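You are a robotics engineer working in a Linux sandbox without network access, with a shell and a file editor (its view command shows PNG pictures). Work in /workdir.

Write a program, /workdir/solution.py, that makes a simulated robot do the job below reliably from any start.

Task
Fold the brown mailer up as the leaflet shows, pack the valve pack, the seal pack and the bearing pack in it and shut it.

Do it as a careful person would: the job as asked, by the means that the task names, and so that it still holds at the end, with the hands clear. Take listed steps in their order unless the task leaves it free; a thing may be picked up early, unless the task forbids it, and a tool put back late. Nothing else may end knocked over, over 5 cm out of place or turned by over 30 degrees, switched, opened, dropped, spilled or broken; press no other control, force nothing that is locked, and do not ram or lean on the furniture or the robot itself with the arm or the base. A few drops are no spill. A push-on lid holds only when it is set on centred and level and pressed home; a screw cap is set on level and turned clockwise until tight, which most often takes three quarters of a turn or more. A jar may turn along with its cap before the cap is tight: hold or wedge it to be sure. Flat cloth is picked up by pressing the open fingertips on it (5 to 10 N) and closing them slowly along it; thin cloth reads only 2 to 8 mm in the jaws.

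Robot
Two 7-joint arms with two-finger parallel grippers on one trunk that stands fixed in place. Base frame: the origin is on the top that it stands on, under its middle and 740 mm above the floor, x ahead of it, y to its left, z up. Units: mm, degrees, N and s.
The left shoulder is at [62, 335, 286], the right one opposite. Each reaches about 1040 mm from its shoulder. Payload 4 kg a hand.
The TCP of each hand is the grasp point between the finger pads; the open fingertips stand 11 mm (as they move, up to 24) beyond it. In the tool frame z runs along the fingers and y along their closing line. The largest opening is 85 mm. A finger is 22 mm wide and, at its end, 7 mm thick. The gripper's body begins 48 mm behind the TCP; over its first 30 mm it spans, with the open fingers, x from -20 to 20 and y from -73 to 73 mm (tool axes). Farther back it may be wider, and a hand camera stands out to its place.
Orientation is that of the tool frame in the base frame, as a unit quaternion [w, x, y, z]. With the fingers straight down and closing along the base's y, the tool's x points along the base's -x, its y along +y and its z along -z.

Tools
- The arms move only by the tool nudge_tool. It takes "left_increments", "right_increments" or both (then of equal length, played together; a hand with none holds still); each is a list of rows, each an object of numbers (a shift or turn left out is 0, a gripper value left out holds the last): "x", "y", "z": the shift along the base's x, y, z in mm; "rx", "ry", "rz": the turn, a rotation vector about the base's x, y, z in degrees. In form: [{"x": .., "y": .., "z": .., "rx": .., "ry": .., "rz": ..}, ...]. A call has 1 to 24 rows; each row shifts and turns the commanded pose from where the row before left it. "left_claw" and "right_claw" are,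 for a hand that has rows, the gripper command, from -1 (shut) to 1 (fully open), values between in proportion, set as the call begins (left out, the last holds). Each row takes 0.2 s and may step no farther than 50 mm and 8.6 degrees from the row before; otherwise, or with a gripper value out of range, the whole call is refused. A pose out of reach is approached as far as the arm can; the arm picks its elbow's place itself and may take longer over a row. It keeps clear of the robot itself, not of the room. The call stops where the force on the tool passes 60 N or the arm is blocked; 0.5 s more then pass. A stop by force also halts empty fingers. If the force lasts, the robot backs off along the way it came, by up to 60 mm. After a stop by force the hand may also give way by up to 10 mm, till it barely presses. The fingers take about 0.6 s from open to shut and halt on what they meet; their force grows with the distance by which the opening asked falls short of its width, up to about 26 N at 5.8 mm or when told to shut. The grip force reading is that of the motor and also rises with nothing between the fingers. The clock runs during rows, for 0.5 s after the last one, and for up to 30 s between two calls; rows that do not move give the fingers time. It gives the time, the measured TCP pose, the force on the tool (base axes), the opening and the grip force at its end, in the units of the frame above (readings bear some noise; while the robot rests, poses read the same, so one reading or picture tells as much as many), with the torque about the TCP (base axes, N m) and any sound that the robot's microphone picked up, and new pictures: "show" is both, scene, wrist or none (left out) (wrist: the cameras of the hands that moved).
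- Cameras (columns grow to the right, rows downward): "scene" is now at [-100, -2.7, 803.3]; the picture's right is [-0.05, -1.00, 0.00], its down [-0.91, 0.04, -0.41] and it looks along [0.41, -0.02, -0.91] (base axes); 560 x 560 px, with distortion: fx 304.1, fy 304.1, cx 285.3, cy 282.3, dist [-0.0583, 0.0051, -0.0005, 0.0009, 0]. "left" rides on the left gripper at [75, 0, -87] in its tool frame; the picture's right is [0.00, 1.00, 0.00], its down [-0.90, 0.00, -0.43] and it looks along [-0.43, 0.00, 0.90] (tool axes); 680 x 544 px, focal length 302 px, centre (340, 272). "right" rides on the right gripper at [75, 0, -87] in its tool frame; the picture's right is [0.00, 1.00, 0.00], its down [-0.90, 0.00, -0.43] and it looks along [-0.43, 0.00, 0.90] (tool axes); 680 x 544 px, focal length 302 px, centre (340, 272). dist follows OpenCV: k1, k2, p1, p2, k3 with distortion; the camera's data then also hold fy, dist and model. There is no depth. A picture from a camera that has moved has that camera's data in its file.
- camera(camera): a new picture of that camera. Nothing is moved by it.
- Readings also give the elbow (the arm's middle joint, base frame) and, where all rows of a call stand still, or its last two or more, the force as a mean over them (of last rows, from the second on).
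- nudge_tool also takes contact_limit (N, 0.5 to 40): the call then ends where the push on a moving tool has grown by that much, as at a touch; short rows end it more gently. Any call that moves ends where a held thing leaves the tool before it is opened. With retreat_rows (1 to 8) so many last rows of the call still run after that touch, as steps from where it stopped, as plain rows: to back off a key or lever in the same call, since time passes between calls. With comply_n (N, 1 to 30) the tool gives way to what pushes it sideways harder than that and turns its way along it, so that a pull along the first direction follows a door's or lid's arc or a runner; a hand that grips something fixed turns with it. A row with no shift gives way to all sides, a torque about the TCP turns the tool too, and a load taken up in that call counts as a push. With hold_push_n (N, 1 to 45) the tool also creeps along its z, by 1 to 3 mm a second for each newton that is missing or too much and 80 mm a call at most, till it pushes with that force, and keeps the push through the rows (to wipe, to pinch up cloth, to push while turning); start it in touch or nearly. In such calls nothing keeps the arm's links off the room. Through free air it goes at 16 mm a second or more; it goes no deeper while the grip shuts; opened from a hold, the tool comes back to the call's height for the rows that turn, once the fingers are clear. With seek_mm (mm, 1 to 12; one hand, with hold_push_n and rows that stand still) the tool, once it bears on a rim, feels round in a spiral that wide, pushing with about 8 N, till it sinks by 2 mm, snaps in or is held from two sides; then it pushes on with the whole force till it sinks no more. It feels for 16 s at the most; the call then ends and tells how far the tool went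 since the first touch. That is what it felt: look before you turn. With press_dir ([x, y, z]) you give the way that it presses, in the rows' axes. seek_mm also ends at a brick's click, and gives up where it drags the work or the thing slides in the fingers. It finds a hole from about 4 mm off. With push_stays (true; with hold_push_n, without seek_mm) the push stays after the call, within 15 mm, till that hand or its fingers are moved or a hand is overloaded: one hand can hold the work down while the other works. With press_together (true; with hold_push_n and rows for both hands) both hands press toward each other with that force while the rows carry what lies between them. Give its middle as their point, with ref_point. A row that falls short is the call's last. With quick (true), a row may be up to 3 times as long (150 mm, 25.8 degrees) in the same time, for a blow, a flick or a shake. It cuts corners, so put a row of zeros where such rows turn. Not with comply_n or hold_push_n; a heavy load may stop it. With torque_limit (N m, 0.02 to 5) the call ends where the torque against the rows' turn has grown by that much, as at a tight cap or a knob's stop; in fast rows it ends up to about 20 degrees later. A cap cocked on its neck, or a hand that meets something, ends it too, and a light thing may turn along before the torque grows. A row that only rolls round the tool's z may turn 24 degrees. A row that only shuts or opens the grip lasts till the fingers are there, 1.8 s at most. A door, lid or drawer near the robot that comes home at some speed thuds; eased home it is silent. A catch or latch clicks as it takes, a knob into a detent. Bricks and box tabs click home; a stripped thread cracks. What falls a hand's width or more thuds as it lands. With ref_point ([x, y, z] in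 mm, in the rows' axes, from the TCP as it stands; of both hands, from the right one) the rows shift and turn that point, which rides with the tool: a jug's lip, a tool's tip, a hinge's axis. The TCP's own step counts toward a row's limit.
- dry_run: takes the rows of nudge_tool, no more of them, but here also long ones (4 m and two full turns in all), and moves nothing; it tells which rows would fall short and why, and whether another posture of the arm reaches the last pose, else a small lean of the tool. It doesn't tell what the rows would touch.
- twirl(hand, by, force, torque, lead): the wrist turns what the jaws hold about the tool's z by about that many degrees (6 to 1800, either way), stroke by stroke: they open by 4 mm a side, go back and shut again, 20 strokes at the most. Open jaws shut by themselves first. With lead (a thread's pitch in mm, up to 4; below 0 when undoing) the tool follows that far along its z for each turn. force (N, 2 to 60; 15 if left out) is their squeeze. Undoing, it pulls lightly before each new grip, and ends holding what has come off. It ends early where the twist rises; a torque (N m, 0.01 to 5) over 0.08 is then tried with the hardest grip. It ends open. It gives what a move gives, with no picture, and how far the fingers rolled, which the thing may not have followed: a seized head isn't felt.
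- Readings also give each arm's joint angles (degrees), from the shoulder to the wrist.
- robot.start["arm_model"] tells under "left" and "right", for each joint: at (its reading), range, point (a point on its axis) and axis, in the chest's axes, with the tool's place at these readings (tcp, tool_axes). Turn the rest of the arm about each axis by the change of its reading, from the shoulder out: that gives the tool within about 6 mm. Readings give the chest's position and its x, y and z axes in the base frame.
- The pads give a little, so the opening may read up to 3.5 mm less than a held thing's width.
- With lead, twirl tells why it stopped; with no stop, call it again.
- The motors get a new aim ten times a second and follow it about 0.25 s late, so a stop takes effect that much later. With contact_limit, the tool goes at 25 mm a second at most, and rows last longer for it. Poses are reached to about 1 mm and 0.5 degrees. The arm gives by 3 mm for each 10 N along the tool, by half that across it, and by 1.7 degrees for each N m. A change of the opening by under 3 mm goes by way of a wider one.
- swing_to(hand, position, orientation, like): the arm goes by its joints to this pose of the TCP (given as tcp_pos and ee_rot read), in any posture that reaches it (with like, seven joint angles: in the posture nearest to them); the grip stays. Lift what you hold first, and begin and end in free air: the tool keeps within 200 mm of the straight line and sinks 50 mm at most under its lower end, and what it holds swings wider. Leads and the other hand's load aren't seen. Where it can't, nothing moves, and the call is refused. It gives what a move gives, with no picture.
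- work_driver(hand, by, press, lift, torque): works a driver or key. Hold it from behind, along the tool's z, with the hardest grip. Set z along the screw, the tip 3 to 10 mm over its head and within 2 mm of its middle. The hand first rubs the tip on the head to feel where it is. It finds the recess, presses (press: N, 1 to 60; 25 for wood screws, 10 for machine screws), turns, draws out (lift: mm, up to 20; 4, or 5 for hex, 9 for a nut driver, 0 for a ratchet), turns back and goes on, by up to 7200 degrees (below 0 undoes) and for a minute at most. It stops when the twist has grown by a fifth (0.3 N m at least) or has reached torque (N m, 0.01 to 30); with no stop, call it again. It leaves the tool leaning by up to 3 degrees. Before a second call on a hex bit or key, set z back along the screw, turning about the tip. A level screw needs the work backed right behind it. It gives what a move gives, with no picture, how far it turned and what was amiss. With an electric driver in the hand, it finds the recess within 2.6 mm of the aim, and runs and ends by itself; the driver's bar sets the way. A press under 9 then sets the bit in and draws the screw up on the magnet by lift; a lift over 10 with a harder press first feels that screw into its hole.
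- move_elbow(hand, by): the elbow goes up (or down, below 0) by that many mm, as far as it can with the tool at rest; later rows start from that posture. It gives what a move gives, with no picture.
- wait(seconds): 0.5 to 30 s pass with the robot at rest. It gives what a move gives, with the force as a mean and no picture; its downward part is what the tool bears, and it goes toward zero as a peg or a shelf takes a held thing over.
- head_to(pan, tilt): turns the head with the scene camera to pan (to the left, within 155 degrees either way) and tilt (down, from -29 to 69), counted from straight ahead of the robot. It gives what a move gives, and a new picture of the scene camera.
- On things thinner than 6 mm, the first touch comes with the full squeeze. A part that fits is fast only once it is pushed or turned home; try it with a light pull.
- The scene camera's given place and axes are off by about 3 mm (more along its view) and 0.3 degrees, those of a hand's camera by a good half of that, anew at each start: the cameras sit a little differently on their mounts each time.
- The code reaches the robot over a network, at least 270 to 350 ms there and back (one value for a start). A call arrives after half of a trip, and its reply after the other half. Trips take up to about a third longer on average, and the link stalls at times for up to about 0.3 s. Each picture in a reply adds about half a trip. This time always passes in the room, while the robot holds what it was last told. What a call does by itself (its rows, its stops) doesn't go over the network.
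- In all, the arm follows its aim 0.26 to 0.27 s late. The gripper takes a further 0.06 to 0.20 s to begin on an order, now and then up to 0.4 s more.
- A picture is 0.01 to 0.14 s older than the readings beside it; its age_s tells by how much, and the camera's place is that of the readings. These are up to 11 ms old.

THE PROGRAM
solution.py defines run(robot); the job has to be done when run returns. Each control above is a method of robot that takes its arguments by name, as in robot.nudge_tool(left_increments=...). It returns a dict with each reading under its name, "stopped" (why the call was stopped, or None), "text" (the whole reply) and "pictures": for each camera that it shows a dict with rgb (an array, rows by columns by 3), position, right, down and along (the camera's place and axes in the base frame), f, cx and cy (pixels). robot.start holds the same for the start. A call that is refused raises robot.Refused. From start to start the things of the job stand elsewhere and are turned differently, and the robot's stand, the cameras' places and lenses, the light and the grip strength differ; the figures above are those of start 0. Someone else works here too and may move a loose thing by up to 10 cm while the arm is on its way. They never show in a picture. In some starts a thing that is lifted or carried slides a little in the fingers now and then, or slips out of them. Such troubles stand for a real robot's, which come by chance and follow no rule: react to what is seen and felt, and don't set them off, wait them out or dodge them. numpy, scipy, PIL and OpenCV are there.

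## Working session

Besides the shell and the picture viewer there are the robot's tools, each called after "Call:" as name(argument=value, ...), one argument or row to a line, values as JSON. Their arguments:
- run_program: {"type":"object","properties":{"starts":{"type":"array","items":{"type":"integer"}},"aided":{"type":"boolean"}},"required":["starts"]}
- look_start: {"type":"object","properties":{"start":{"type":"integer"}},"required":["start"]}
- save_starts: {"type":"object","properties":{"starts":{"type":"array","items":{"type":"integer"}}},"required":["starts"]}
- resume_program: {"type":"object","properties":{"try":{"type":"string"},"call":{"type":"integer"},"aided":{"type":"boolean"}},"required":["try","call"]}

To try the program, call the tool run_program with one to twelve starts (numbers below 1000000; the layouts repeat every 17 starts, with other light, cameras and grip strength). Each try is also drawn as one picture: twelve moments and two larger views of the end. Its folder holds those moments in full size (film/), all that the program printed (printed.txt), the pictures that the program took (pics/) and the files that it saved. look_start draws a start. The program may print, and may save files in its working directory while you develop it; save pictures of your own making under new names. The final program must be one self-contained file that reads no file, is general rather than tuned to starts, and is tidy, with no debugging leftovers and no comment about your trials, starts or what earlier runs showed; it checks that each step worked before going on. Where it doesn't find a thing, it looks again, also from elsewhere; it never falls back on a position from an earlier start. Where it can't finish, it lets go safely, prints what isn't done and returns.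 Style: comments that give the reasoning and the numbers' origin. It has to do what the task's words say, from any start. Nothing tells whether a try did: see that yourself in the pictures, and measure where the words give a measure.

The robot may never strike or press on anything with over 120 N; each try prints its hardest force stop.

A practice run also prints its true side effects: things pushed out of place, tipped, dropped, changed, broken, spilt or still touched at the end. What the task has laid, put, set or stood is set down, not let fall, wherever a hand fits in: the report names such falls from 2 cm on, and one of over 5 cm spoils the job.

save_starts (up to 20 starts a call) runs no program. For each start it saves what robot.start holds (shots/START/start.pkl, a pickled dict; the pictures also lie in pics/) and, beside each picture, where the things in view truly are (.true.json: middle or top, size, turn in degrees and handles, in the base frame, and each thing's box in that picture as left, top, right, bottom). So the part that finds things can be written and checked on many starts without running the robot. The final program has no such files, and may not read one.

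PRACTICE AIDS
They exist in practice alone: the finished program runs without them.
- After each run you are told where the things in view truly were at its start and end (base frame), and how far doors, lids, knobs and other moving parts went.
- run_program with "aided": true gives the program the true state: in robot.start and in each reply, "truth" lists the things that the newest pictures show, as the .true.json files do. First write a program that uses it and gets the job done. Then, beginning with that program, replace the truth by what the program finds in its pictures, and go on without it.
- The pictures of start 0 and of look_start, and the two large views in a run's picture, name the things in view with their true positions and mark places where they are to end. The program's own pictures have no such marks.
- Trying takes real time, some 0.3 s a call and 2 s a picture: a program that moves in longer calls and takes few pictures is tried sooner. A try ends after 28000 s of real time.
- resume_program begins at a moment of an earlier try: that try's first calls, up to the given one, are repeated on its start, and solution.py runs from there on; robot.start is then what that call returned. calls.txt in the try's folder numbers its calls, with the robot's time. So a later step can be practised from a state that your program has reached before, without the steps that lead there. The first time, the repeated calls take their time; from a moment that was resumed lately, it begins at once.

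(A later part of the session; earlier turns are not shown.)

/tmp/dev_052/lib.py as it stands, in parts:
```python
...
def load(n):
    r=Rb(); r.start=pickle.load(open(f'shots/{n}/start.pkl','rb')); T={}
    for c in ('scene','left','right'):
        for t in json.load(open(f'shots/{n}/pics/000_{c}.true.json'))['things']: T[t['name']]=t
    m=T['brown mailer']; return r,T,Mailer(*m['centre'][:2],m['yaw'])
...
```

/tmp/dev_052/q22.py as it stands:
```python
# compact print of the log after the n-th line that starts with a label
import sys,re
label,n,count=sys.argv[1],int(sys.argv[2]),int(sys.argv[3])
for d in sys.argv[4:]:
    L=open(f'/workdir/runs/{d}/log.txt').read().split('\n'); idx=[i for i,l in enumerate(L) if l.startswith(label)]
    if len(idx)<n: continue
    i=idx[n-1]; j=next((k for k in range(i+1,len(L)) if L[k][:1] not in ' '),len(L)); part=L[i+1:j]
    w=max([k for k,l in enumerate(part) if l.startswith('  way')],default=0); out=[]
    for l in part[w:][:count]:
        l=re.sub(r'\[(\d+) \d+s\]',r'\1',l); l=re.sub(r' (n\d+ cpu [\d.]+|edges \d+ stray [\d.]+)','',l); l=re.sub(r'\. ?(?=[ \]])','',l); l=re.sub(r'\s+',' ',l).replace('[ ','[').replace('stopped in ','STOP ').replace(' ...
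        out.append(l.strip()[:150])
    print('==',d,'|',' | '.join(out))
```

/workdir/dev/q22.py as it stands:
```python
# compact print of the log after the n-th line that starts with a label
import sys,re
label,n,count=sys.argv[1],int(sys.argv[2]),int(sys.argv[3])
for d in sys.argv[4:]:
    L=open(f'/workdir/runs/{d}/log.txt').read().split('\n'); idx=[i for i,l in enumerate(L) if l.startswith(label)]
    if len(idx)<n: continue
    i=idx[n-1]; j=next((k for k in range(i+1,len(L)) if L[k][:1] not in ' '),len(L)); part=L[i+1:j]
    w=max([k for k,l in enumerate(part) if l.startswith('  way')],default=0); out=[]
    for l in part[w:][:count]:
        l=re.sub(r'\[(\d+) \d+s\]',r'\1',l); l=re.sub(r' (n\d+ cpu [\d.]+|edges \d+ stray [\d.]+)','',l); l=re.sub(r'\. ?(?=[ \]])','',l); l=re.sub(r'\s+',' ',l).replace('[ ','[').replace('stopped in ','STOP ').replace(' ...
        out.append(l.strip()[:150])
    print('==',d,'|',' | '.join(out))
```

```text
truly, parts that move: brown mailer right front ear turns from 90 (shut) to 0 (open) degrees: -0 at the start, -4.7 to 144.6 on the way, 69.8 at the end; brown mailer right outer wall turns from 90 (shut) to 0 (open) degrees: 0 at the start, -33.2 to 94 on the way, -31.6 at the end; brown mailer right wall top turns from 90 (shut) to 0 (open) degrees: 0 at the start, -1.4 to 42.5 on the way, 13 at the end; brown mailer right inner wall turns from 90 (shut) to 0 (open) degrees: 0 at the start, 0 to 138.4 on the way, 76.1 at the end; brown mailer right back ear turns from 90 (shut) to 0 (open) degrees: 0 at the start, -0.8 to 149.8 on the way, 79.4 at the end; brown mailer front wall turns from 90 (shut) to 0 (open) degrees: 0 at the start, -39.5 to 137 on the way, 74 at the end; brown mailer back wall turns from 90 (shut) to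 0 (open) degrees: -0 at the start, -0 to 137.6 on the way, 84.4 at the end; brown mailer right lid wing turns from 90 (shut) to 0 (open) degrees: 0 at the start, 0 to 4.3 on the way, 4.3 at the end
Stopped: an inner wall does not stay in its slots. Not done: roll the inner walls into their slots; pack the three packs; fold the lid's wings and tuck flap; shut the lid.
stand_back roll_-1 !!(the arms find no way to work together)@305 stand_back roll_-1 !!(the arms find no way to work together)@312 stand_back stand_back [320 757s] cpu 293

start 49: the program ran to its end; ended at 661 s after 323 calls; force stops 3, the hardest at 100 N; side effects: none; picture: runs/053_start49/film.png
truly, at the start (base frame, mm): brown mailer middle [289.0, 193.0, 2.0], turned 108.0 degrees; valve pack middle [64.0, -148.0, 10.0], turned 146.0 degrees; brown mailer inside top [285.0, 192.0, 3.0], turned 108.0 degrees; seal pack middle [316.0, -118.0, 9.0], turned -1.0 degrees; bearing pack middle [224.0, 497.0, 9.0], turned 122.0 degrees; brown mailer left wall top middle [343.0, 27.0, 2.0], turned to 0.0 degrees (shut 90.0, open 0.0); brown mailer left outer wall middle [332.0, 60.0, 2.0], turned to 0.0 degrees (shut 90.0, open 0.0); brown mailer left inner wall middle [353.0, -6.0, 2.0], turned to 0.0 degrees (shut 90.0, open 0.0); brown mailer left front ear middle [422.0, 95.0, 2.0], turned to -0.0 degrees (shut 90.0, open 0.0); brown mailer left back ear middle [238.0, 35.0, 2.0], turned to 0.0 degrees (shut 90.0, open 0.0); brown mailer front wall middle [382.0, 223.0, 2.0], turned to 0.0 degrees (shut 90.0, open 0.0); brown mailer right front ear middle [340.0, 351.0, 2.0], turned to -0.0 degrees (shut 90.0, open 0.0); brown mailer back wall middle [196.0, 163.0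, 2.0], turned to -0.0 degrees (shut 90.0, open 0.0); brown mailer left lid wing middle [139.0, 19.0, 2.0], turned to 0.0 degrees (shut 90.0, open 0.0); brown mailer right inner wall middle [225.0, 393.0, 2.0], turned to 0.0 degrees (shut 90.0, open 0.0); brown mailer right wall top middle [235.0, 360.0, 2.0], turned to 0.0 degrees (shut 90.0, open 0.0)
truly, at the end (base frame, mm): brown mailer middle [341.0, -2.0, 2.0], turned 90.0 degrees; valve pack middle [344.0, -467.0, 10.0], turned -26.0 degrees; brown mailer inside top [337.0, -2.0, 3.0], turned 90.0 degrees; seal pack middle [329.0, -275.0, 9.0], turned 3.0 degrees; bearing pack middle [224.0, 497.0, 9.0], turned 122.0 degrees; brown mailer right inner wall middle [341.0, 150.0, 83.0], turned to 51.4 degrees (shut 90.0, open 0.0); brown mailer right wall top middle [341.0, 152.0, 50.0], turned to 0.3 degrees (shut 90.0, open 0.0); brown mailer left front ear middle [392.0, -115.0, 40.0], turned to 75.0 degrees (shut 90.0, open 0.0); brown mailer right front ear middle [391.0, 112.0, 40.0], turned to 72.1 degrees (shut 90.0, open 0.0); brown mailer left lid wing middle [237.0, -123.0, 125.0], turned to 0.3 degrees (shut 90.0, open 0.0); brown mailer right lid wing middle [237.0, 118.0, 125.0], turned to 1.0 degrees (shut 90.0, open 0.0); brown mailer left inner wall middle [342.0, -211.0, 2.0], turned to -0.1 degrees (shut 90.0, open 0.0); brown mailer right outer wall middle [341.0, 128.0, 24.0], turned to 46.4 degrees (shut 90.0, open 0.0); brown mailer left wall top middle [342.0, -177.0, 2.0], turned to -0.1 degrees (shut 90.0, open 0.0); brown mailer left back ear middle [294.0, -113.0, 39.0], turned to 79.5 degrees (shut 90.0, open 0.0); brown mailer left outer wall middle [342.0, -142.0, 2.0], turned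 to 0.1 degrees (shut 90.0, open 0.0)
truly, parts that move: brown mailer left wall top turns from 90 (shut) to 0 (open) degrees: 0 at the start, -1.2 to 0 on the way, -0.1 at the end; brown mailer left outer wall turns from 90 (shut) to 0 (open) degrees: 0 at the start, -2.8 to 0.7 on the way, 0.1 at the end; brown mailer left inner wall turns from 90 (shut) to 0 (open) degrees: 0 at the start, -1.3 to 0.2 on the way, -0.1 at the end; brown mailer left front ear turns from 90 (shut) to 0 (open) degrees: -0 at the start, -3.4 to 143 on the way, 75 at the end; brown mailer left back ear turns from 90 (shut) to 0 (open) degrees: 0 at the start, -1 to 150.7 on the way, 79.5 at the end; brown mailer front wall turns from 90 (shut) to 0 (open) degrees: 0 at the start, -38.9 to 136.2 on the way, 69.3 at the end; brown mailer right front ear turns from 90 (shut) to 0 (open) degrees: -0 at the start, -3.4 to 138 on the way, 72.1 at the end; brown mailer back wall turns from 90 (shut) to 0 (open) degrees: -0 at the start, -0.2 to 137.5 on the way, 72.1 at the end
Stopped: an outer wall does not stay up. Not done: raise the outer walls; roll the inner walls into their slots; pack the three packs; fold the lid's wings and tuck flap; shut the lid.
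!!(no edge was felt)@276 prise_i- !!(no edge was felt)@289 prise_i- !!(stopped in row 2 (right hand): the force on the to)@297 prise_i- !!(no edge was felt)@318 stand_back [323 661s] cpu 183
```

```bash
cd /workdir; python3 dev/q22.py 'roll 1' 1 26 053_start42 053_start44 053_start48 053_start34; python3 dev/q22.py 'roll -1' 1 20 053_start39 053_start46 053_start47 053_start36
```

```text
== 053_start42 | way235 24 left lean(44,-8,-v)@[197 -7 58] hold lean(-0,-0,-u)@[-97 0 48] | look238 (343,-1,91) shift 1 i+=54 o-=46 i-=51 | err 2.9 | 239 r[-117 0 64] F[-0.1 0 6.7] w78.0 | 240 r[-110 1 58] F[-1.1 0.4 5.8] w56.0 | 241 r[-102 0 54] F[-0.2 -0.4 4.7] w47.7 | 242 r[-95 1 50] F[0.2 -0 5] w36.1 | 243 r[-95 -0 48] F[-0.1 0.8 8.7] w36.9 | look246 (342,-3,91) shift 2 front=92 back=91 o+=40 fe-=106~4 be-=106~4 | err 2.9 fe+:80/88 fe-:106/101 be-:106/101 | 247 l[89 -10 46] F[4.4 -1.9 0.7] w58.6 | 248 l[88 2 39] F[0.9 -1 1.5] w66.6 | 249 l[88 3 35] F[2.4 -2 -0.7] w54.8 | 250 l[88 13 29] F[-2.7 -1.6 1.9] w56.0 | 251 l[88 14 28] F[-5.2 -1.7 3] w50.9 | 252 l[89 14 28] F[-9.4 0.2 14.5] w48.0 | 253 l[95 14 26] F[-6.7 1.3 13.9] w46.4 | 254 r[-93 0 54] F[1.1 0.5 3.3] w54.2 | 255 l[107 12 19] F[3.8 -1 0.1] w28.9 | 256 l[107 -3 102] F[-0.2 -0.9 -0.4] w50.0 | 257 r[-101 -0 55] F[0.2 -0.5 6] w43.1 | 258 r[-110 0 60] F[1.2 -1.4 5.7] w58.6 | 259 r[-119 2 64] F[0 0 3.8] w75.9 | 260 r[-120 1 80] F[-1 -0.5 -0.3] w76.4 | !! Slip the jaws did not close on the three layers of card 260 | look263 (342,-4,88) shift 6 front=78 back=73 fe+=80~4 be+=80~4 o+=46 t+=8~9 i+=91~8 fe-=78~4 be-=78~4 o-=35 | err 2.2 i+:91/81 t+:8/18 fe-:78/67 be-:7
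== 053_start44 | way308 30 left lean(44,-8,-v)@[198 -7 59] hold lean(-0,-0,+u)@[-97 0 48] | look311 (341,1,90) shift 0 o+=47 i-=52~5 | err 1.3 back:66/70 | 312 r[-117 2 66] F[-0.6 0.4 6.4] w82.3 | 313 r[-109 2 61] F[-0.6 0 5] w60.4 | 314 r[-101 0 55] F[-0.2 0.8 5.7] w45.7 | 315 r[-97 -0 51] F[-1.5 -0.5 7.8] w34.2 | 316 r[-96 -2 50] F[-1.3 -1.7 11.2] w34.4 | look319 (342,2,90) shift 1 front=93 back=91 o+=40 i+=51 fe-=106~4 be-=106~4 i-=51~4 | err 1.9 be-:106/99 fe-:106/99 fe+:78/88 | 320 l[87 -7 46] F[1.6 0.9 0.9] w66.4 | 321 l[88 2 38] F[-0.8 -2.2 2.5] w66.2 | 322 l[88 2 34] F[2.7 -1.4 0.3] w54.7 | 323 l[88 5 34] F[-0.2 -0.2 1.2] w58.3 STOP row 3 (left hand): the held thing left the tool; the commanded pose is now the measured one | 324 l[92 10 31] F[3.1 -4 10.1] w64.6 | 325 l[95 12 30] F[1.7 0.3 18.5] w64.6 | 326 l[98 13 29] F[-1.9 2 19] w64.6 | 327 r[-97 1 53] F[-0.1 -1.1 2.5] w49.7 | 328 l[100 13 28] F[-3.9 2.1 21] w65.3 | 329 l[101 -2 112] F[0.4 -0.3 -0.2] w64.8 | 330 r[-103 3 54] F[1.2 0.3 0.1] w44.1 | 331 r[-111 4 60] F[0.2 0.3 -0.3] w61.1 | 332 r[-119 5 64] F[0.1 -0.2 0.3] w82.1 | 333 r[-119 5 81] F[-0.7 0.1 0.1] w82.1 | !! Slip the jaws did not close on the three layers of card 333 | look336 (333,-3,98) shift 27 front=63 back=105 fe+=78~4 be+=78~4 o+=58 t+=-29~11 i+=48~12 fe-=80~3 be-=78~4 i-=43~5 | err 48.0 tilt 20 be-:78/68 i+:48
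== 053_start48 | way232 24 left lean(44,-8,-v)@[199 -7 57] hold lean(-0,-0,-u)@[-97 0 48] | look235 (342,1,90) shift 3 i+=55 o-=46 i-=54 | err 2.0 i+:55/51 back:66/71 | 236 r[-118 3 66] F[-0.9 0.8 5.7] w82.1 | 237 r[-109 1 62] F[-0.3 0.5 4.9] w60.3 | 238 r[-102 0 57] F[-0.9 -0.2 7] w42.9 | 239 r[-96 -1 52] F[-0.6 -1.4 9.3] w39.7 | 240 r[-96 -2 51] F[-0.6 -0.5 11] w34.5 | look243 (341,1,90) shift 1 front=92 back=91 o+=39 fe-=106~4 be-=106~4 | err 1.2 fe+:78/88 i+:55/51 fe-:106/102 be-:106/101 | 244 l[86 -8 47] F[2.8 -1 0.8] w66.7 | 245 l[87 3 38] F[-0.8 -0.3 1] w66.7 | 246 l[88 3 36] F[3.5 -0.4 0.2] w55.7 | 247 l[88 7 34] F[-0.5 -0.8 0.6] w55.7 STOP row 3 (left hand): the held thing left the tool; the commanded pose is now the measured one | 248 l[89 8 34] F[0.3 -7.5 14.6] w51.6 | 249 l[89 9 32] F[-7.3 -3.6 20.5] w46.7 | 250 l[92 9 32] F[-9.4 -3.4 24.5] w43.6 | 251 r[-97 2 57] F[0 0.1 3.8] w53.9 | 252 l[107 13 21] F[4.5 -1.3 4.5] w15.1 | 253 l[106 -3 104] F[0.4 1.2 0.3] w49.6 | 254 r[-102 1 58] F[0.6 -3.6 7.6] w43.2 | 255 r[-111 4 61] F[0.4 -0.8 4.8] w61.6 | 256 r[-119 6 65] F[0.7 0.2 4.6] w80.8 | 257 r[-119 6 82] F[1.1 -0.5 0] w82.2 | !! Slip the jaws did not close on the three layers of card 257 | look260 (333,-1,89) shift 10 front=81 back=76 fe+=78~4 be+=79~4 o+=47 t+=6~9 i+=95~8 fe-=78~4 be-=78~4 o-=37 | err 2.2 t+:6/21 i+:95/80 fe-:78/74 be-:
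== 053_start34 | way243 25 left lean(44,-8,-v)@[199 -7 59] hold lean(-0,-0,-u)@[-97 0 48] | look246 (342,0,90) shift 2 front=71 o-=45 i-=53 | err 1.4 back:66/71 | 247 r[-117 2 66] F[-1 1 5.6] w81.5 | 248 r[-110 1 62] F[-0.3 0.8 3.3] w61.2 | 249 r[-102 0 56] F[-0.5 -0.8 6] w48.3 | 250 r[-98 -1 52] F[-0.9 -0 9.3] w35.9 | 251 r[-97 -1 51] F[0.4 0 10.3] w36.1 | look254 (342,0,90) shift 1 front=92 back=91 o+=40 fe-=78~4 be-=81~4 | err 0.8 fe+:78/87 fe-:78/97 be-:81/99 | 255 l[87 -10 49] F[2.8 0.6 1.8] w67.0 | 256 l[87 1 40] F[-0.8 -0.1 1.3] w66.6 | 257 l[87 2 38] F[2.8 -0.8 1.7] w55.5 | 258 l[89 12 32] F[-0.6 -0.4 1.6] w54.9 | 259 l[90 12 30] F[2.4 -0.3 0] w45.0 | 260 l[92 13 27] F[0.4 -0.6 0.7] w30.4 STOP row 3 (left hand): the held thing left the tool; the commanded pose is now the measured one | 261 l[96 13 24] F[-6 -0.9 7.4] w18.8 | 263 r[-99 -1 57] F[-0.3 -1 1.8] w52.6 | 263 r[-99 -1 57] F[-0.3 -1 1.8] w52.6 | 264 l[102 13 21] F[0.5 -0.4 0.9] w9.1 | 265 l[102 13 18] F[5.5 3.2 43.5] w9.1 | 266 l[102 10 11] F[6 4.2 44.8] w9.5 heard: click, click | 267 l[102 -2 86] F[-0.1 0.4 -0.9] w24.8 | look270 (340,-3,89) shift 5 fe+=90 be+=90 o+=91 t+=90 i+=90 | err 2.5 fe-:78/93 be-:81/98
== 053_start39 | way373 -2 right lean(-44,-16,-v)@[-214 -6 48] hold lean(22,-0,+u)@[45 -10 8] | look376 (286,240,79) shift 0 | err 1.9 fe-:100/88 i-:42/46 be-:100/87 | 377 l[45 -11 8] F[0.1 0.5 1] w0.2 | 378 l[45 -11 6] F[1.8 0.1 34.5] w0.2 | look381 (286,240,79) shift 0 | err 2.0 fe-:100/88 i-:42/46 be-:100/87 | 382 r[-87 -7 46] F[-3.4 0.2 3.5] w66.8 | 383 r[-86 -0 37] F[0.6 0.5 1.4] w65.9 | 384 r[-87 0 35] F[-4.5 -1.2 1.6] w56.7 | 385 r[-88 8 30] F[2.2 1.4 1.8] w55.7 STOP row 2 (right hand): the held thing left the tool; the commanded pose is now the measured one | 386 r[-87 8 28] F[7.1 0.7 0.6] w53.9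 | 387 r[-88 8 27] F[15.3 3.4 3.6] w48.8 | 388 r[-96 6 20] F[-1.9 0 0.3] w22.7 STOP row 2 (left hand): F passed its limit at 60 N (the readings are from after the | 389 r[-95 -7 103] F[-0.7 -0.1 -0.1] w50.2 | !! Slip STOP row 2 (left hand): F passed its limit at 60 N (the readings are from after the stop); the commanded pose is now the measured one 389 | look392 (287,237,80) shift 4 front=93 back=89 fe-=100~4 be-=100~4 o-=46 t-=21~5 i-=99~13 | err 1.0 fe-:100/88 i-:99/75 t-:21/12 o-:46/49 be-:100/88
== 053_start46 | way284 29 right lean(-44,-8,-v)@[-194 -7 62] hold lean(-0,-0,+u)@[70 -10 4] | look287 (339,16,87) shift 1 | err 1.8 i-:54/48 fe-:100/78 o-:49/8 be-:100/81 w+:0/4 | 288 l[70 -10 4] F[-0.9 1 -0.5] w0.0 | 289 l[69 -10 2] F[2.8 6.6 34.2] w0.0 | 290 l[69 -10 2] F[-0.2 0.9 33.8] w0.0 | look293 (339,15,87) shift 0 | err 1.6 i-:54/48 fe-:100/78 o-:48/10 be-:100/81 | 294 r[-86 -7 47] F[-0.7 -0.6 2.3] w66.6 | 295 r[-87 3 38] F[0.7 -1.1 2.1] w66.9 | 296 r[-86 4 36] F[1 -0.3 2.8] w54.7 | 297 r[-90 13 30] F[0.8 -1.2 3] w54.7 | 298 r[-90 15 28] F[-1.5 -1.6 2.1] w43.7 | 299 r[-94 15 23] F[-1.6 1.2 2.6] w30.1 | 300 r[-100 15 21] F[0.8 -1.6 2.1] w18.1 | 301 r[-105 15 21] F[-1.5 1.1 2.8] w3.2 | 302 r[-104 2 103] F[-0.3 0.3 -0.8] w50.5 | !! Slip the jaws did not close on the three layers of card 302 | look305 (340,16,86) shift 3 front=89 back=86 fe-=4~4 be-=100~4 o-=15 t-=-1~10 i-=97~9 | err 2.0 i-:97/93 fe-:4/77 be-:100/81
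== 053_start47 | way315 5 right lean(-44,-16,-v)@[-203 -6 57] hold lean(12,-0,+u)@[45 -10 6] | look318 (317,201,78) shift 1 i-=49 | err 1.1 fe-:100/88 be-:100/88 | 319 l[45 -10 6] F[0.8 0.4 1.2] w0.0 | 320 l[44 -11 4] F[1.1 3.7 34.2] w0.0 | look323 (317,201,78) shift 0 | err 1.2 fe-:100/88 be-:100/88 | 324 r[-87 -7 47] F[-0.8 0.2 1] w66.8 | 325 r[-89 0 38] F[0.1 -1.3 1.9] w66.8 | 326 r[-89 1 36] F[-2.8 -1.6 1.5] w54.2 | 327 r[-88 7 33] F[2 0.7 -0.1] w58.5 STOP row 2 (right hand): the held thing left the tool; the commanded pose is now the measured one | 328 r[-87 8 31] F[6 2.6 6.7] w57.2 | 329 r[-88 9 32] F[12.6 3.5 12.6] w54.4 | 330 r[-89 8 32] F[16.2 3.3 16.2] w53.9 | 331 r[-90 8 32] F[20.8 3.2 16.6] w53.7 | 332 r[-88 1 70] F[0.6 -0.8 1.3] w60.4 STOP row 4 (left hand): F passed its limit at 60 N (the readings are from after the | !! Slip the jaws did not close on the three layers of card 332 | look335 (320,208,75) shift 12 front=87 back=88 fe-=100~4 be-=100~4 o-=76 t-=-3~12 i-=101~15 | err 14.6 tilt 5 i-:101/114 t-:-3/3 fe-:100/89 o-:76/70 b
== 053_start36 | way265 22 right lean(-44,-8,-v)@[-204 -7 55] hold lean(-0,-0,+u)@[70 -10 4] | look268 (338,7,90) shift 1 o-=43 | err 1.5 fe-:100/86 be-:100/84 | 269 l[69 -10 4] F[0.1 -0.4 -0.6] w0.0 | 270 l[69 -10 3] F[5 4.8 35.9] w0.0 | 271 l[69 -10 3] F[0.9 1.7 34.8] w0.0 | look274 (338,7,90) shift 0 | err 1.5 fe-:100/85 | 275 r[-88 -9 44] F[-0.5 -1.3 1.1] w66.4 | 276 r[-89 1 34] F[-0.5 -1.1 2] w66.4 | 277 r[-88 2 33] F[0.3 -0.2 2] w55.7 | 278 r[-91 12 28] F[3.8 -1.6 2.9] w56.4 | 279 r[-92 14 26] F[-0 -0.7 -0.1] w45.0 STOP row 2 (right hand): the held thing left the tool; the commanded pose is now the measured one | 280 r[-97 14 23] F[-2.5 -0.2 -0.6] w29.9 | 281 r[-101 15 21] F[2.6 -0.5 1.9] w20.1 | 282 r[-105 14 19] F[1.4 1.4 2.3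] w11.2 | 283 r[-106 14 15] F[-4.8 4.9 40.5] w9.1 | 284 r[-105 13 13] F[-5.1 6.5 46.3] w9.7 heard: click, click | 285 r[-106 -0 82] F[0.3 1.2 -0.6] w24.9 | look288 (338,6,90) shift 1 fe-=90 be-=90 o-=89 t-=90 i-=90 | err 0.9
```

```bash
cd /workdir; grep -n -B12 -A3 -m1 "approach failed" runs/053_start41/log.txt | cut -c1-230; echo; python3 dev/q22.py 'prise i-' 1 22 053_start49; python3 dev/q22.py 'prise i-' 2 22 053_start49; grep -n "force on the to" runs/053_start49/log.txt | cut -c1-150
```

```text
217-bend outer_lifting -1 [265 590s]
218-    [266 599s] r[-219.  -28.   65.] F[ 0.6 -0.  -0.8] w52.3
219-    elbow [267 601s] right 98 -> 34 1.8s tool 1.1 
220-  way[267 601s] 12 right lean(-32,-30,-v)@[-216.  -25.   62.] hold lean(-0,-0,-v)@[ 45. -10.   4.]
221-  look[270 602s] (344,-7,91) shift 1 edges 308 stray 0.022 n2 cpu 1.6 i-=51 | err 1.3 back:91/69 fe+:78/73 i+:46/51 be+:78/82
222-    [271 607s] r[-193.   -2.   28.] F[-0.4  0.   0. ] w52.3
223-    [272 608s] r[-192.   -1.   26.] F[-2.4 -1.  -0.8] w3.4
224-    [273 612s] r[-91.  -1.  94.] F[-3.1 -2.7 -4.5] w3.4
225-    [274 614s] r[-144.    0.   83.] F[ 3.1 -2.7 -4.1] w3.4
226-    [275 615s] r[-136.  -23.  121.] F[-0.6  0.8  0.4] w38.1
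227-  look[278 617s] (344,-7,91) shift 1 edges 211 stray 0.029 n2 cpu 2.0 o-=47 i-=50 | err 2.8 back:95/69 fe+:78/73 i+:46/51 be+:78/82
228-roll 1 [278 617s]
229:  approach failed: the arms find no way to work together 6 0 []
230-  !! Slip the arms find no way to work together [278 617s]
231-  look[281 622s] (343,-8,91) shift 0 edges 214 stray 0.030 n2 cpu 2.1 o-=47 i-=50 | err 2.7 back:95/69 fe+:78/73 i+:46/51 be+:78/82
232-roll 1 [281 622s]

== 053_start49 | way231 23 right lean(-0,-15,+u)@[-257 7 15] hold lean(-0,-0,-v)@[45 -10 4] | look234 (343,-2,90) shift 2 front=70 o+=41 i+=61 | err 1.2 fe+:78/72 back:66/72 i+:61/51 o+:41/47 | 235 l[45 -11 4] F[0 1 -0.1] w0.1 | 236 l[44 -11 2] F[5.2 6 34.1] w0.1 | 237 l[44 -11 2] F[1.6 1.1 35.9] w0.1 | look240 (343,-2,90) shift 0 | err 1.3 fe+:78/72 back:66/72 i+:62/51 o+:40/47 | 241 l[44 -11 2] F[7.4 0.8 32.4] w0.1 | 242 r[-256 9 17] F[0.7 10.1 56] w0.0 | 243 r[-247 7 18] F[-6.8 -0 13.1] w0.0 | 244 r[-241 6 18] F[-7.1 1.2 12.4] w0.0 | 245 r[-236 6 18] F[-7.2 0.7 13.3] w0.0 | 246 r[-227 6 18] F[1.2 -0.5 11.6] w0.0 | 247 r[-254 4 18] F[7.7 -1.2 17.1] w0.0 | !! Slip no edge was felt 247 | look250 (343,-2,90) shift 0 i-=0 | err 1.3 fe+:78/72 back:66/72 i+:62/51 o+:40/47
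== 053_start49 | way251 39 right lean(-0,-15,+u)@[-257 7 15] hold lean(-0,-0,-v)@[45 -10 4] | look254 (343,-2,90) shift 0 i-=0 | err 1.5 fe+:78/72 back:66/72 i+:62/51 o+:40/47 | 255 r[-254 4 18] F[-0.6 -0.3 6.9] w0.0 STOP row 2 (right hand): F passed its limit at 62 N (the readings are from after the | !! Slip STOP row 2 (right hand): F passed its limit at 62 N (the readings are from after the stop); the commanded pose is now the measured one 255 | look258 (343,-2,90) shift 0 i-=0 | err 1.8 fe+:78/72 back:66/72 i+:62/51 o+:40/47
25:    [34 118s] r[-646.  147.    7.] F[0.9 0.1 1.1] w40.1 stopped in row 15 (right hand): the force on the tool changed by as much as was asked; the 
36:    [47 145s] r[-717.  195.   79.] F[ 5.1 -2.4 -0.9] w43.7 stopped in row 16 (right hand): the force on the tool passed its limit at 100 N (the rea
39:    [50 154s] r[-305.   68.    3.] F[ 0.5 -0.6  1.6] w43.7 stopped in row 15 (right hand): the force on the tool changed by as much as was asked; t
205:    [255 560s] r[-254.    4.   18.] F[-0.6 -0.3  6.9] w0.0 stopped in row 2 (right hand): the force on the tool passed its limit at 62 N (the read
206:  !! Slip stopped in row 2 (right hand): the force on the tool passed its limit at 62 N (the readings are from after the stop); the commanded pose
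242:    [297 622s] r[-257.    5.   18.] F[-0.1 -0.1  7.8] w0.0 stopped in row 2 (right hand): the force on the tool passed its limit at 63 N (the read
243:  !! Slip stopped in row 2 (right hand): the force on the tool passed its limit at 63 N (the readings are from after the stop); the commanded pose
```

```bash
cd /workdir; python3 dev/q22.py 'bend outer_lifting -1' 1 22 053_start46;  python3 dev/q22.py 'roll 1' 1 32 053_start46; cat dev/q23.py dev/q24.py
```

```text
== 053_start46 | way228 14 right lean(-32,-30,-v)@[-216 -25 62] hold lean(-0,22,+u)@[45 -10 7] | look231 (341,1,90) shift 2 o+=46 i-=53 | err 3.0 fe+:79/74 i+:64/52 back:66/70 be+:83/79 | 232 l[46 -10 6] F[-0.2 -0.6 -0.2] w0.1 | 233 l[44 -10 3] F[2.6 5.5 35.5] w0.1 | 234 l[44 -10 3] F[2 1.9 36.9] w0.1 | look237 (341,1,90) shift 0 | err 3.4 fe+:79/74 i+:64/52 back:66/70 be+:83/79 | 238 r[-195 -1 29] F[0.3 0 0.2] w51.9 | 239 r[-195 0 26] F[-3.1 -0 0.1] w2.7 | 240 r[-91 1 95] F[-5.3 -0.5 -7.4] w2.7 | 241 r[-146 1 84] F[1.7 -1.1 -1.8] w2.7 | 242 r[-135 -22 124] F[-0.4 0.2 0.9] w38.0 | look245 (341,0,90) shift 1 o-=48 i-=51 | err 2.5 fe+:79/74 i+:64/52 be+:83/79
== 053_start46 | way249 24 left lean(44,-8,-v)@[189 -7 61] hold lean(-0,-0,+u)@[-97 0 48] | look252 (341,1,90) shift 1 o-=46 i-=53 | err 3.4 fe+:79/74 i+:63/52 be+:83/79 | 253 r[-117 1 66] F[-0.1 -0.7 5.5] w83.6 | 254 r[-109 1 62] F[-1 0.8 5.8] w60.9 | 255 r[-101 0 56] F[-0.2 -0.8 4.6] w47.3 | 256 r[-96 -1 53] F[-0.5 0.5 7.3] w35.2 | 257 r[-96 -1 51] F[-0.3 -1 10.2] w35.8 | look260 (341,1,90) shift 1 front=92 back=91 o+=39 i+=57 fe-=106~4 be-=106~4 | err 3.2 fe-:106/100 fe+:79/88 be-:106/100 i+:57/52 | 261 l[87 -9 47] F[0.4 -0.2 2.2] w66.2 | 262 l[88 1 38] F[-0.2 -1.7 2.3] w66.2 | 263 l[86 2 36] F[-1.2 0.1 0.5] w55.6 | 264 l[90 10 32] F[0.8 -2.4 5] w56.3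 | 265 l[88 11 31] F[-2.7 -3.2 5.3] w48.8 | 266 l[88 12 31] F[-11.3 -2.3 17.1] w45.0 | 267 l[93 12 31] F[-12.2 -0.1 21.9] w41.8 | 268 r[-95 -0 56] F[-0.7 0.7 3.2] w52.6 | 269 l[108 12 22] F[5.5 -2.1 7.6] w13.3 | 270 l[109 12 17] F[11 2.8 44.6] w9.1 | 271 l[109 12 16] F[11.1 4.5 44.5] w9.1 | 272 l[108 10 11] F[7.9 4.8 43.6] w11.3 heard: click, click | 273 l[107 -2 85] F[0.2 0.4 -0.1] w25.0 | look276 (340,4,90) shift 4 fe+=90 be+=90 o+=89 t+=90 i+=90 fe-=100~3 be-=100~3 o-=49 | err 1.9 fe-:100/89 be-:100/90 w+:0/4
# plain pictures of looks: RUN:call[:cams] ...
exec(open('/workdir/dev/rl.py').read())
ims=[]
for a in sys.argv[1:]:
    d,c,*cams=a.split(':'); L,rig=load_run(d); lk,eyes,views=views_of(d,L,rig,int(c)-3); T=Mailer(*lk['true'])
    for v in views:
        if not cams or v.camera[0] in cams[0]:
            im=v.rgb
            if v.camera=='scene':
                x,y=np.clip(v.project(T.to_base((0,20,50))).astype(int),110,450); im=im[y-88:y+88,x-110:x+110]
            ims.append(cv2.resize(im,(680,544),interpolation=cv2.INTER_CUBIC))
sheet(ims,3,520,'pics/m.png')
# true folds at the last look before the n-th action with this label got going, and after it
exec(open('/workdir/dev/rl.py').read())
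import re
def short(n): return n if isinstance(n,str) else ''.join(w[0] for w in n[0].split())+'+-'[n[1]<0]
label,n=sys.argv[1],int(sys.argv[2]); names=sys.argv[3].split(',')
for d in sys.argv[4:]:
    T=open(f'runs/{d}/log.txt').read().split('\n'); idx=[i for i,l in enumerate(T) if l.startswith(label)]
    if len(idx)<n: continue
    i=idx[n-1]; j=next((k for k in range(i+1,len(T)) if T[k][:1] not in ' '),len(T)); calls=[int(re.match(r'  look\[(\d+)',l)[1])-3 for l in T[i:j] if l.startswith('  look')]
    L=pickle.load(open(f'runs/{d}/log.pkl','rb')); out=[]
    for c in calls[-2:]:
        lk=[l for l in L['looks'] if l['call']==c][0]; f={short(k):v for k,v in lk['true'][3].items() if k in lk['known']}
        out.append(' '.join(f"{k}={f[k]:.1f}" if k in f else f'{k}=?' for k in names))
    print(d[4:],' -> '.join(out))
```

```bash
cd /workdir; sed -n 10,48p runs/053_start49/log.txt | cut -c1-250; echo; grep -n -A14 -m1 '^roll -1' runs/053_start46/log.txt | cut -c1-230; echo; grep -n "look" runs/053_start41/log.txt | grep -n "back" | cut -c1-200 | tail -22
```

```text
carry valve pack spare_places [18 53s]
    [19 88s] r[-248.  237.  193.] F[0.6 0.5 0.5] w66.5 l[  -6. -169.  279.] F[-0.2  0.8 -0.1] w84.9
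    [20 90s] r[-257.  318.  100.] F[0.5 0.4 0.3] w66.0
    elbow [21 93s] right 60 -> 7 2.2s tool 0.8 
  search [24 96s] 3 valve pack [  64. -148.  146.] (85, 40, 20) true [  64. -148.   10.  146.]
  grasp right (40,) lean(15,-0,+u)@[-0.  0.  7.] to [ 348. -468.    0.]
    [25 98s] r[-254.  319.   42.] F[-0.6  0.5  0.8] w66.2
    [26 100s] r[-253.  319.   14.] F[-0.1  0.4 -0.8] w66.2
    [27 102s] r[-254.  318.    7.] F[0.4 1.3 0.3] w40.1
    [28 103s] r[-254.  317.   91.] F[-0.  -0.1 -1. ] w40.1
    [29 108s] r[-592.  121.   92.] F[-0.1 -0.3 -0.4] w40.1
    elbow [30 110s] right 113 -> 63 1.7s tool 0.5 
    [31 111s] r[-646.  146.   92.] F[ 0.2  0.4 -0.2] w40.1
    elbow [32 113s] right 77 -> 20 1.8s tool 0.4 
    [33 114s] r[-646.  147.   75.] F[ 0.3 -0.8 -0.2] w40.1
    [34 118s] r[-646.  147.    7.] F[0.9 0.1 1.1] w40.1 stopped in row 15 (right hand): the force on the tool changed by as much as was asked; the commanded pose now 
    [35 120s] r[-652.  142.   95.] F[ 0.4 -0.2 -0.7] w50.2
  look[38 122s] (289,193,108) shift 1 edges 426 stray 0.042 n2 cpu 1.1  | err 0.5
carry seal pack spare_places [38 122s]
    [39 131s] r[-306.   71.   98.] F[-0.3 -0.3 -0.4] w71.1 l[  -4. -167.  279.] F[-0.5 -0.8  0.3] w84.9
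  search [42 134s] 3 seal pack [ 316. -120.   -1.] (60, 45, 17) true [ 316. -118.    9.   -1.]
  grasp right (45,) lean(-0,-0,+u)@[0. 0. 4.] to [ 316. -564.    0.]
    [43 135s] r[-305.   71.   41.] F[-0.4 -0.1  0.2] w71.1
    [44 137s] r[-305.   69.   10.] F[0.1 0.2 0.8] w71.1
    [45 139s] r[-305.   69.    3.] F[ 1.  -0.5 -0.2] w44.5
    [46 141s] r[-306.   69.   87.] F[-0.5  0.1 -0.3] w44.5
    [47 145s] r[-717.  195.   79.] F[ 5.1 -2.4 -0.9] w43.7 stopped in row 16 (right hand): the force on the tool passed its limit at 100 N (the readings are from after t
    [48 149s] r[-305.   66.   91.] F[ 0.7 -0.5  0.1] w43.7
    [49 150s] r[-306.   69.   71.] F[-0.2 -0.   0.4] w43.7
    [50 154s] r[-305.   68.    3.] F[ 0.5 -0.6  1.6] w43.7 stopped in row 15 (right hand): the force on the tool changed by as much as was asked; the commanded pose now 
    [51 157s] r[-305.   69.   94.] F[ 0.5 -1.1  0.5] w55.8
  look[54 158s] (290,193,108) shift 1 edges 454 stray 0.032 n2 cpu 1.1  | err 1.0
prise front [54 158s]
    [55 167s] l[  32. -148.   14.] F[-0.5 -0.5  0.5] w0.0 r[29. 35. 17.] F[ 0.5  0.7 -0.2] w0.1
    elbow [56 169s] right 62 -> 30 1.6s tool 0.4 
  way[56 169s] 24 left lean(-0,-0,-v)@[  30. -148.   13.] hold lean(-0,12,+u)@[30. 35.  6.]
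  look[59 170s] (289,193,108) shift 1 edges 225 stray 0.019 n2 cpu 1.3  | err 0.6
    [60 174s] r[31. 35.  6.] F[0.5 0.5 0.3] w0.1
    [61 175s] r[31. 35.  3.] F[-10.1   7.4  33.8] w0.1

226:roll -1 [276 583s]
227-    [277 592s] r[-140.  -15.  130.] F[-0.4  0.3 -0.2] w66.6 l[68. -9.  8.] F[ 0.3 -0.   0. ] w0.0
228-    elbow [278 594s] left 128 -> 71 1.7s tool 0.4 
229-    [279 596s] r[-199.   -7.   64.] F[0.2 0.3 0.3] w66.6
230-  way[279 596s] 25 right lean(-44,-8,-v)@[-194.   -7.   62.] hold lean(-0,-0,+u)@[ 70. -10.   4.]
231-  look[282 597s] (339,15,87) shift 17 edges 215 stray 0.045 n2 cpu 1.2  | err 1.3 i-:54/48 fe-:100/78 o-:49/8 be-:100/81
232-    [283 602s] r[-199.   -8.   67.] F[-0.3 -0.  -1. ] w66.6 l[ 70. -10.  15.] F[ 0.3 -1.2  0.5] w0.0
233-    elbow [284 603s] left 74 -> 66 1.3s tool 0.3 
234-  way[284 603s] 29 right lean(-44,-8,-v)@[-194.   -7.   62.] hold lean(-0,-0,+u)@[ 70. -10.   4.]
235-  look[287 605s] (339,16,87) shift 1 edges 184 stray 0.052 n2 cpu 1.3  | err 1.8 i-:54/48 fe-:100/78 o-:49/8 be-:100/81 w+:0/4
236-    [288 608s] l[ 70. -10.   4.] F[-0.9  1.  -0.5] w0.0
237-    [289 610s] l[ 69. -10.   2.] F[ 2.8  6.6 34.2] w0.0
238-    [290 612s] l[ 69. -10.   2.] F[-0.2  0.9 33.8] w0.0
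239-  look[293 613s] (339,15,87) shift 0 edges 192 stray 0.047 n2 cpu 1.0  | err 1.6 i-:54/48 fe-:100/78 o-:48/10 be-:100/81
240-    [294 618s] r[-86.  -7.  47.] F[-0.7 -0.6  2.3] w66.6

17:136:  look[165 386s] (346,-7,90) shift 1 edges 529 stray 0.019 n2 cpu 2.2 back=65 be+=78~4 | err 1.9 back:65/69 be+:78/82
18:141:  look[170 400s] (346,-6,91) shift 1 edges 612 stray 0.035 n2 cpu 2.2 back=65 fe+=-1 | err 2.4 back:65/69
19:144:  look[175 409s] (346,-6,91) shift 0 edges 606 stray 0.013 n2 cpu 2.5 front=74 fe+=78~4 | err 2.7 back:65/69 fe+:78/73 be+:78/82
20:151:  look[182 428s] (346,-5,90) shift 1 edges 538 stray 0.023 n2 cpu 2.3 front=72 be-=3 | err 2.6 back:65/69 fe+:78/73 be+:78/82
21:155:  look[188 438s] (346,-5,91) shift 0 edges 532 stray 0.020 n2 cpu 1.2  | err 3.0 back:65/69 fe+:78/73 be+:78/82
22:158:  look[193 446s] (346,-6,90) shift 1 edges 202 stray 0.013 n4 cpu 3.4 back=86~12 be-=78~4 | err 2.3 back:86/69 fe+:78/73 be+:78/82
23:162:  look[197 460s] (346,-6,90) shift 0 edges 212 stray 0.019 n2 cpu 1.8 back=86~7 fe-=-1~4 | err 2.1 back:86/69 fe+:78/73 be+:78/82
24:165:  look[202 469s] (346,-6,90) shift 0 edges 226 stray 0.016 n2 cpu 2.8 front=72 back=89~14 fe-=78~4 | err 2.3 back:89/69 fe+:78/73 be+:78/82
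25:171:  look[208 484s] (345,-6,91) shift 1 edges 220 stray 0.024 n2 cpu 2.2 front=71 back=93 | err 2.0 back:93/69 fe+:78/73 be+:78/82
26:175:  look[214 494s] (345,-6,91) shift 0 edges 206 stray 0.022 n2 cpu 1.6 back=93 | err 1.9 back:93/69 fe+:78/73 be+:78/82
27:181:  look[222 508s] (345,-6,91) shift 0 edges 245 stray 0.020 n2 cpu 1.4 i+=51 | err 2.0 back:92/69 fe+:78/73 be+:78/82
28:189:  look[230 527s] (345,-6,90) shift 0 edges 331 stray 0.017 n2 cpu 1.6 i+=53 | err 1.9 back:93/69 fe+:78/73 be+:78/82
29:193:  look[236 536s] (345,-6,90) shift 0 edges 321 stray 0.020 n2 cpu 1.0  | err 2.0 back:93/69 fe+:78/73 be+:78/82
30:199:  look[244 550s] (345,-6,91) shift 1 edges 234 stray 0.031 n2 cpu 1.8 o+=47 i+=52 | err 1.9 back:93/69 fe+:78/73 be+:78/82
31:206:  look[251 567s] (344,-6,91) shift 0 edges 189 stray 0.029 n2 cpu 1.9 o+=48 i+=48~3 | err 1.5 back:92/69 fe+:78/73 be+:78/82
32:210:  look[257 576s] (344,-7,91) shift 0 edges 177 stray 0.028 n2 cpu 0.9  | err 1.1 back:91/69 fe+:78/73 i+:47/51 be+:78/82
33:216:  look[265 590s] (344,-7,91) shift 0 edges 224 stray 0.025 n2 cpu 1.5 i-=50 | err 1.9 back:91/69 fe+:78/73 be+:78/82
34:221:  look[270 602s] (344,-7,91) shift 1 edges 308 stray 0.022 n2 cpu 1.6 i-=51 | err 1.3 back:91/69 fe+:78/73 i+:46/51 be+:78/82
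35:227:  look[278 617s] (344,-7,91) shift 1 edges 211 stray 0.029 n2 cpu 2.0 o-=47 i-=50 | err 2.8 back:95/69 fe+:78/73 i+:46/51 be+:78/82
36:231:  look[281 622s] (343,-8,91) shift 0 edges 214 stray 0.030 n2 cpu 2.1 o-=47 i-=50 | err 2.7 back:95/69 fe+:78/73 i+:46/51 be+:78/82
37:235:  look[284 626s] (343,-8,91) shift 0 edges 213 stray 0.029 n2 cpu 1.0  | err 2.5 back:95/69 fe+:78/73 i+:46/51 be+:78/82
38:239:  look[287 630s] (344,-8,91) shift 0 edges 214 stray 0.028 n2 cpu 1.1  | err 2.4 back:95/69 fe+:78/73 i+:46/51 be+:78/82
```

```bash
cd /workdir; ls runs/053_start49/pics | head -30; python3 - <<'E'
import pickle,numpy as np
S=pickle.load(open('/workdir/runs/053_start49/scene.pkl','rb'))
print(S['table'],{k:v for k,v in S['room'].items() if k in('leaflets','back')})
E
sed -n '/^class Room/,/^# ---/p' dev/see.py; grep -n -A3 "^4[67] " runs/053_start49/calls.txt | cut -c1-300
```

```text
000_left.json
000_left.png
000_right.json
000_right.png
000_scene.json
000_scene.png
001_scene.json
001_scene.png
002_scene.json
002_scene.png
003_scene.json
003_scene.png
004_scene.json
004_scene.png
005_scene.json
005_scene.png
008_left.json
008_left.png
009_right.json
009_right.png
012_left.json
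012_left.png
013_scene.json
013_scene.png
017_right.json
017_right.png
018_scene.json
018_scene.png
020_left.json
020_left.png
{'middle': array([-103.49398804,  122.89050293]), 'half': array([817.17651367, 577.84454346]), 'yaw': 84.83305358886719, 'axes': array([[ 0.09005805, -0.99593652],
       [ 0.99593652,  0.09005805]])} {'back': array([-0.99593652,  0.09005805]), 'leaflets': [(array([-120.12758879,  236.40767561]), array([-0.98724112,  0.15923244]), np.float32(231.59618))]}
class Room:
    """The table, the leaflet that stands at its back and the walls that may stand round it."""

    def __init__(self, views, table, box):
        self.table = table
        other = mapped(views, lambda view: ~view.table & ~view.robot & (view.light > 200))
        other = other > mapped(views, lambda view: view.table & ~view.hidden) + 0.5
        other = opened(other & (table.inside(MAP) > 8) & ~grown(painted(box.faces()), 3), 7)
        # Glare can bleach the table too, but only the leaflet has brown drawings on it.
        brown = mapped(views, lambda view: view.card & ~view.robot) > 0.5
        patches = [patch for patch in blobs(other, 5000) if read(brown, patch).sum() * CELL ** 2 > 500]
        hulls = [cv2.convexHull(np.vstack(patches).astype(np.float32))[:, 0]] if patches else []
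        self.open = (table.inside(MAP) > 0) & ~grown(painted(hulls), 3)
        self.back = table.axes[:, 1] * np.sign(table.local(hulls[0].mean(0) if hulls else 2 * table.middle - box.origin[:2])[1])
        self.leaflets = []
        for hull in hulls:
            # It stands on the long side of its patch that faces the table's front. It is 420 mm wide, hidden or not,
            # and the shadow under it takes some 10 mm off the patch.
            corners = cv2.approxPolyDP(hull, 9, True)[:, 0]
            sides = [(a, b) for a, b in zip(corners, np.roll(corners, -1, 0)) if ((a + b) / 2 - hull.mean(0)) @ self.back < 0]
            a, b = max(sides, key=lambda side: abs(np.subtract(*side) @ table.axes[:, 0]) - abs(np.subtract(*side) @ self.back))
            rear = unit((b - a) @ [[0, 1], [-1, 0]])
            rear *= np.sign(rear @ self.back)
            self.leaflets.append(((a + b) / 2 - 10 * rear, rear, 210 + abs(420 - np.linalg.norm(b - a)) / 2))

    def gap(self, points):
        """Distance to the walls and to the leaflet, an A3 board that leans back by 27 degrees.

        A wall is taken to stand at the table's back and 170 mm beyond each end;
        the front is where a person would stand."""
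        places, z = points[..., :2] - self.table.middle, points[..., 2]
        gap = np.minimum(self.table.half[1] + 20 - places @ self.back, self.table.half[0] + 170 - abs(places @ self.table.axes[:, 0]))
        for foot, rear, half in self.leaflets:
            places = points[..., :2] - foot
            beyond = np.stack([abs(places @ (rear[1], -rear[0])) - half, z * sin(27) - places @ rear * cos(27), z - 270])
            gap = np.minimum(gap, np.linalg.norm(np.maximum(beyond, 0), axis=0) + np.minimum(beyond.max(0), 0))
        return gap


# --------------------------------------------------------------- the packs
46:46 140.8 s nudge_tool
47:47 145.0 s nudge_tool
48-48 149.4 s nudge_tool
49-49 150.4 s nudge_tool
50-50 154.5 s nudge_tool
```

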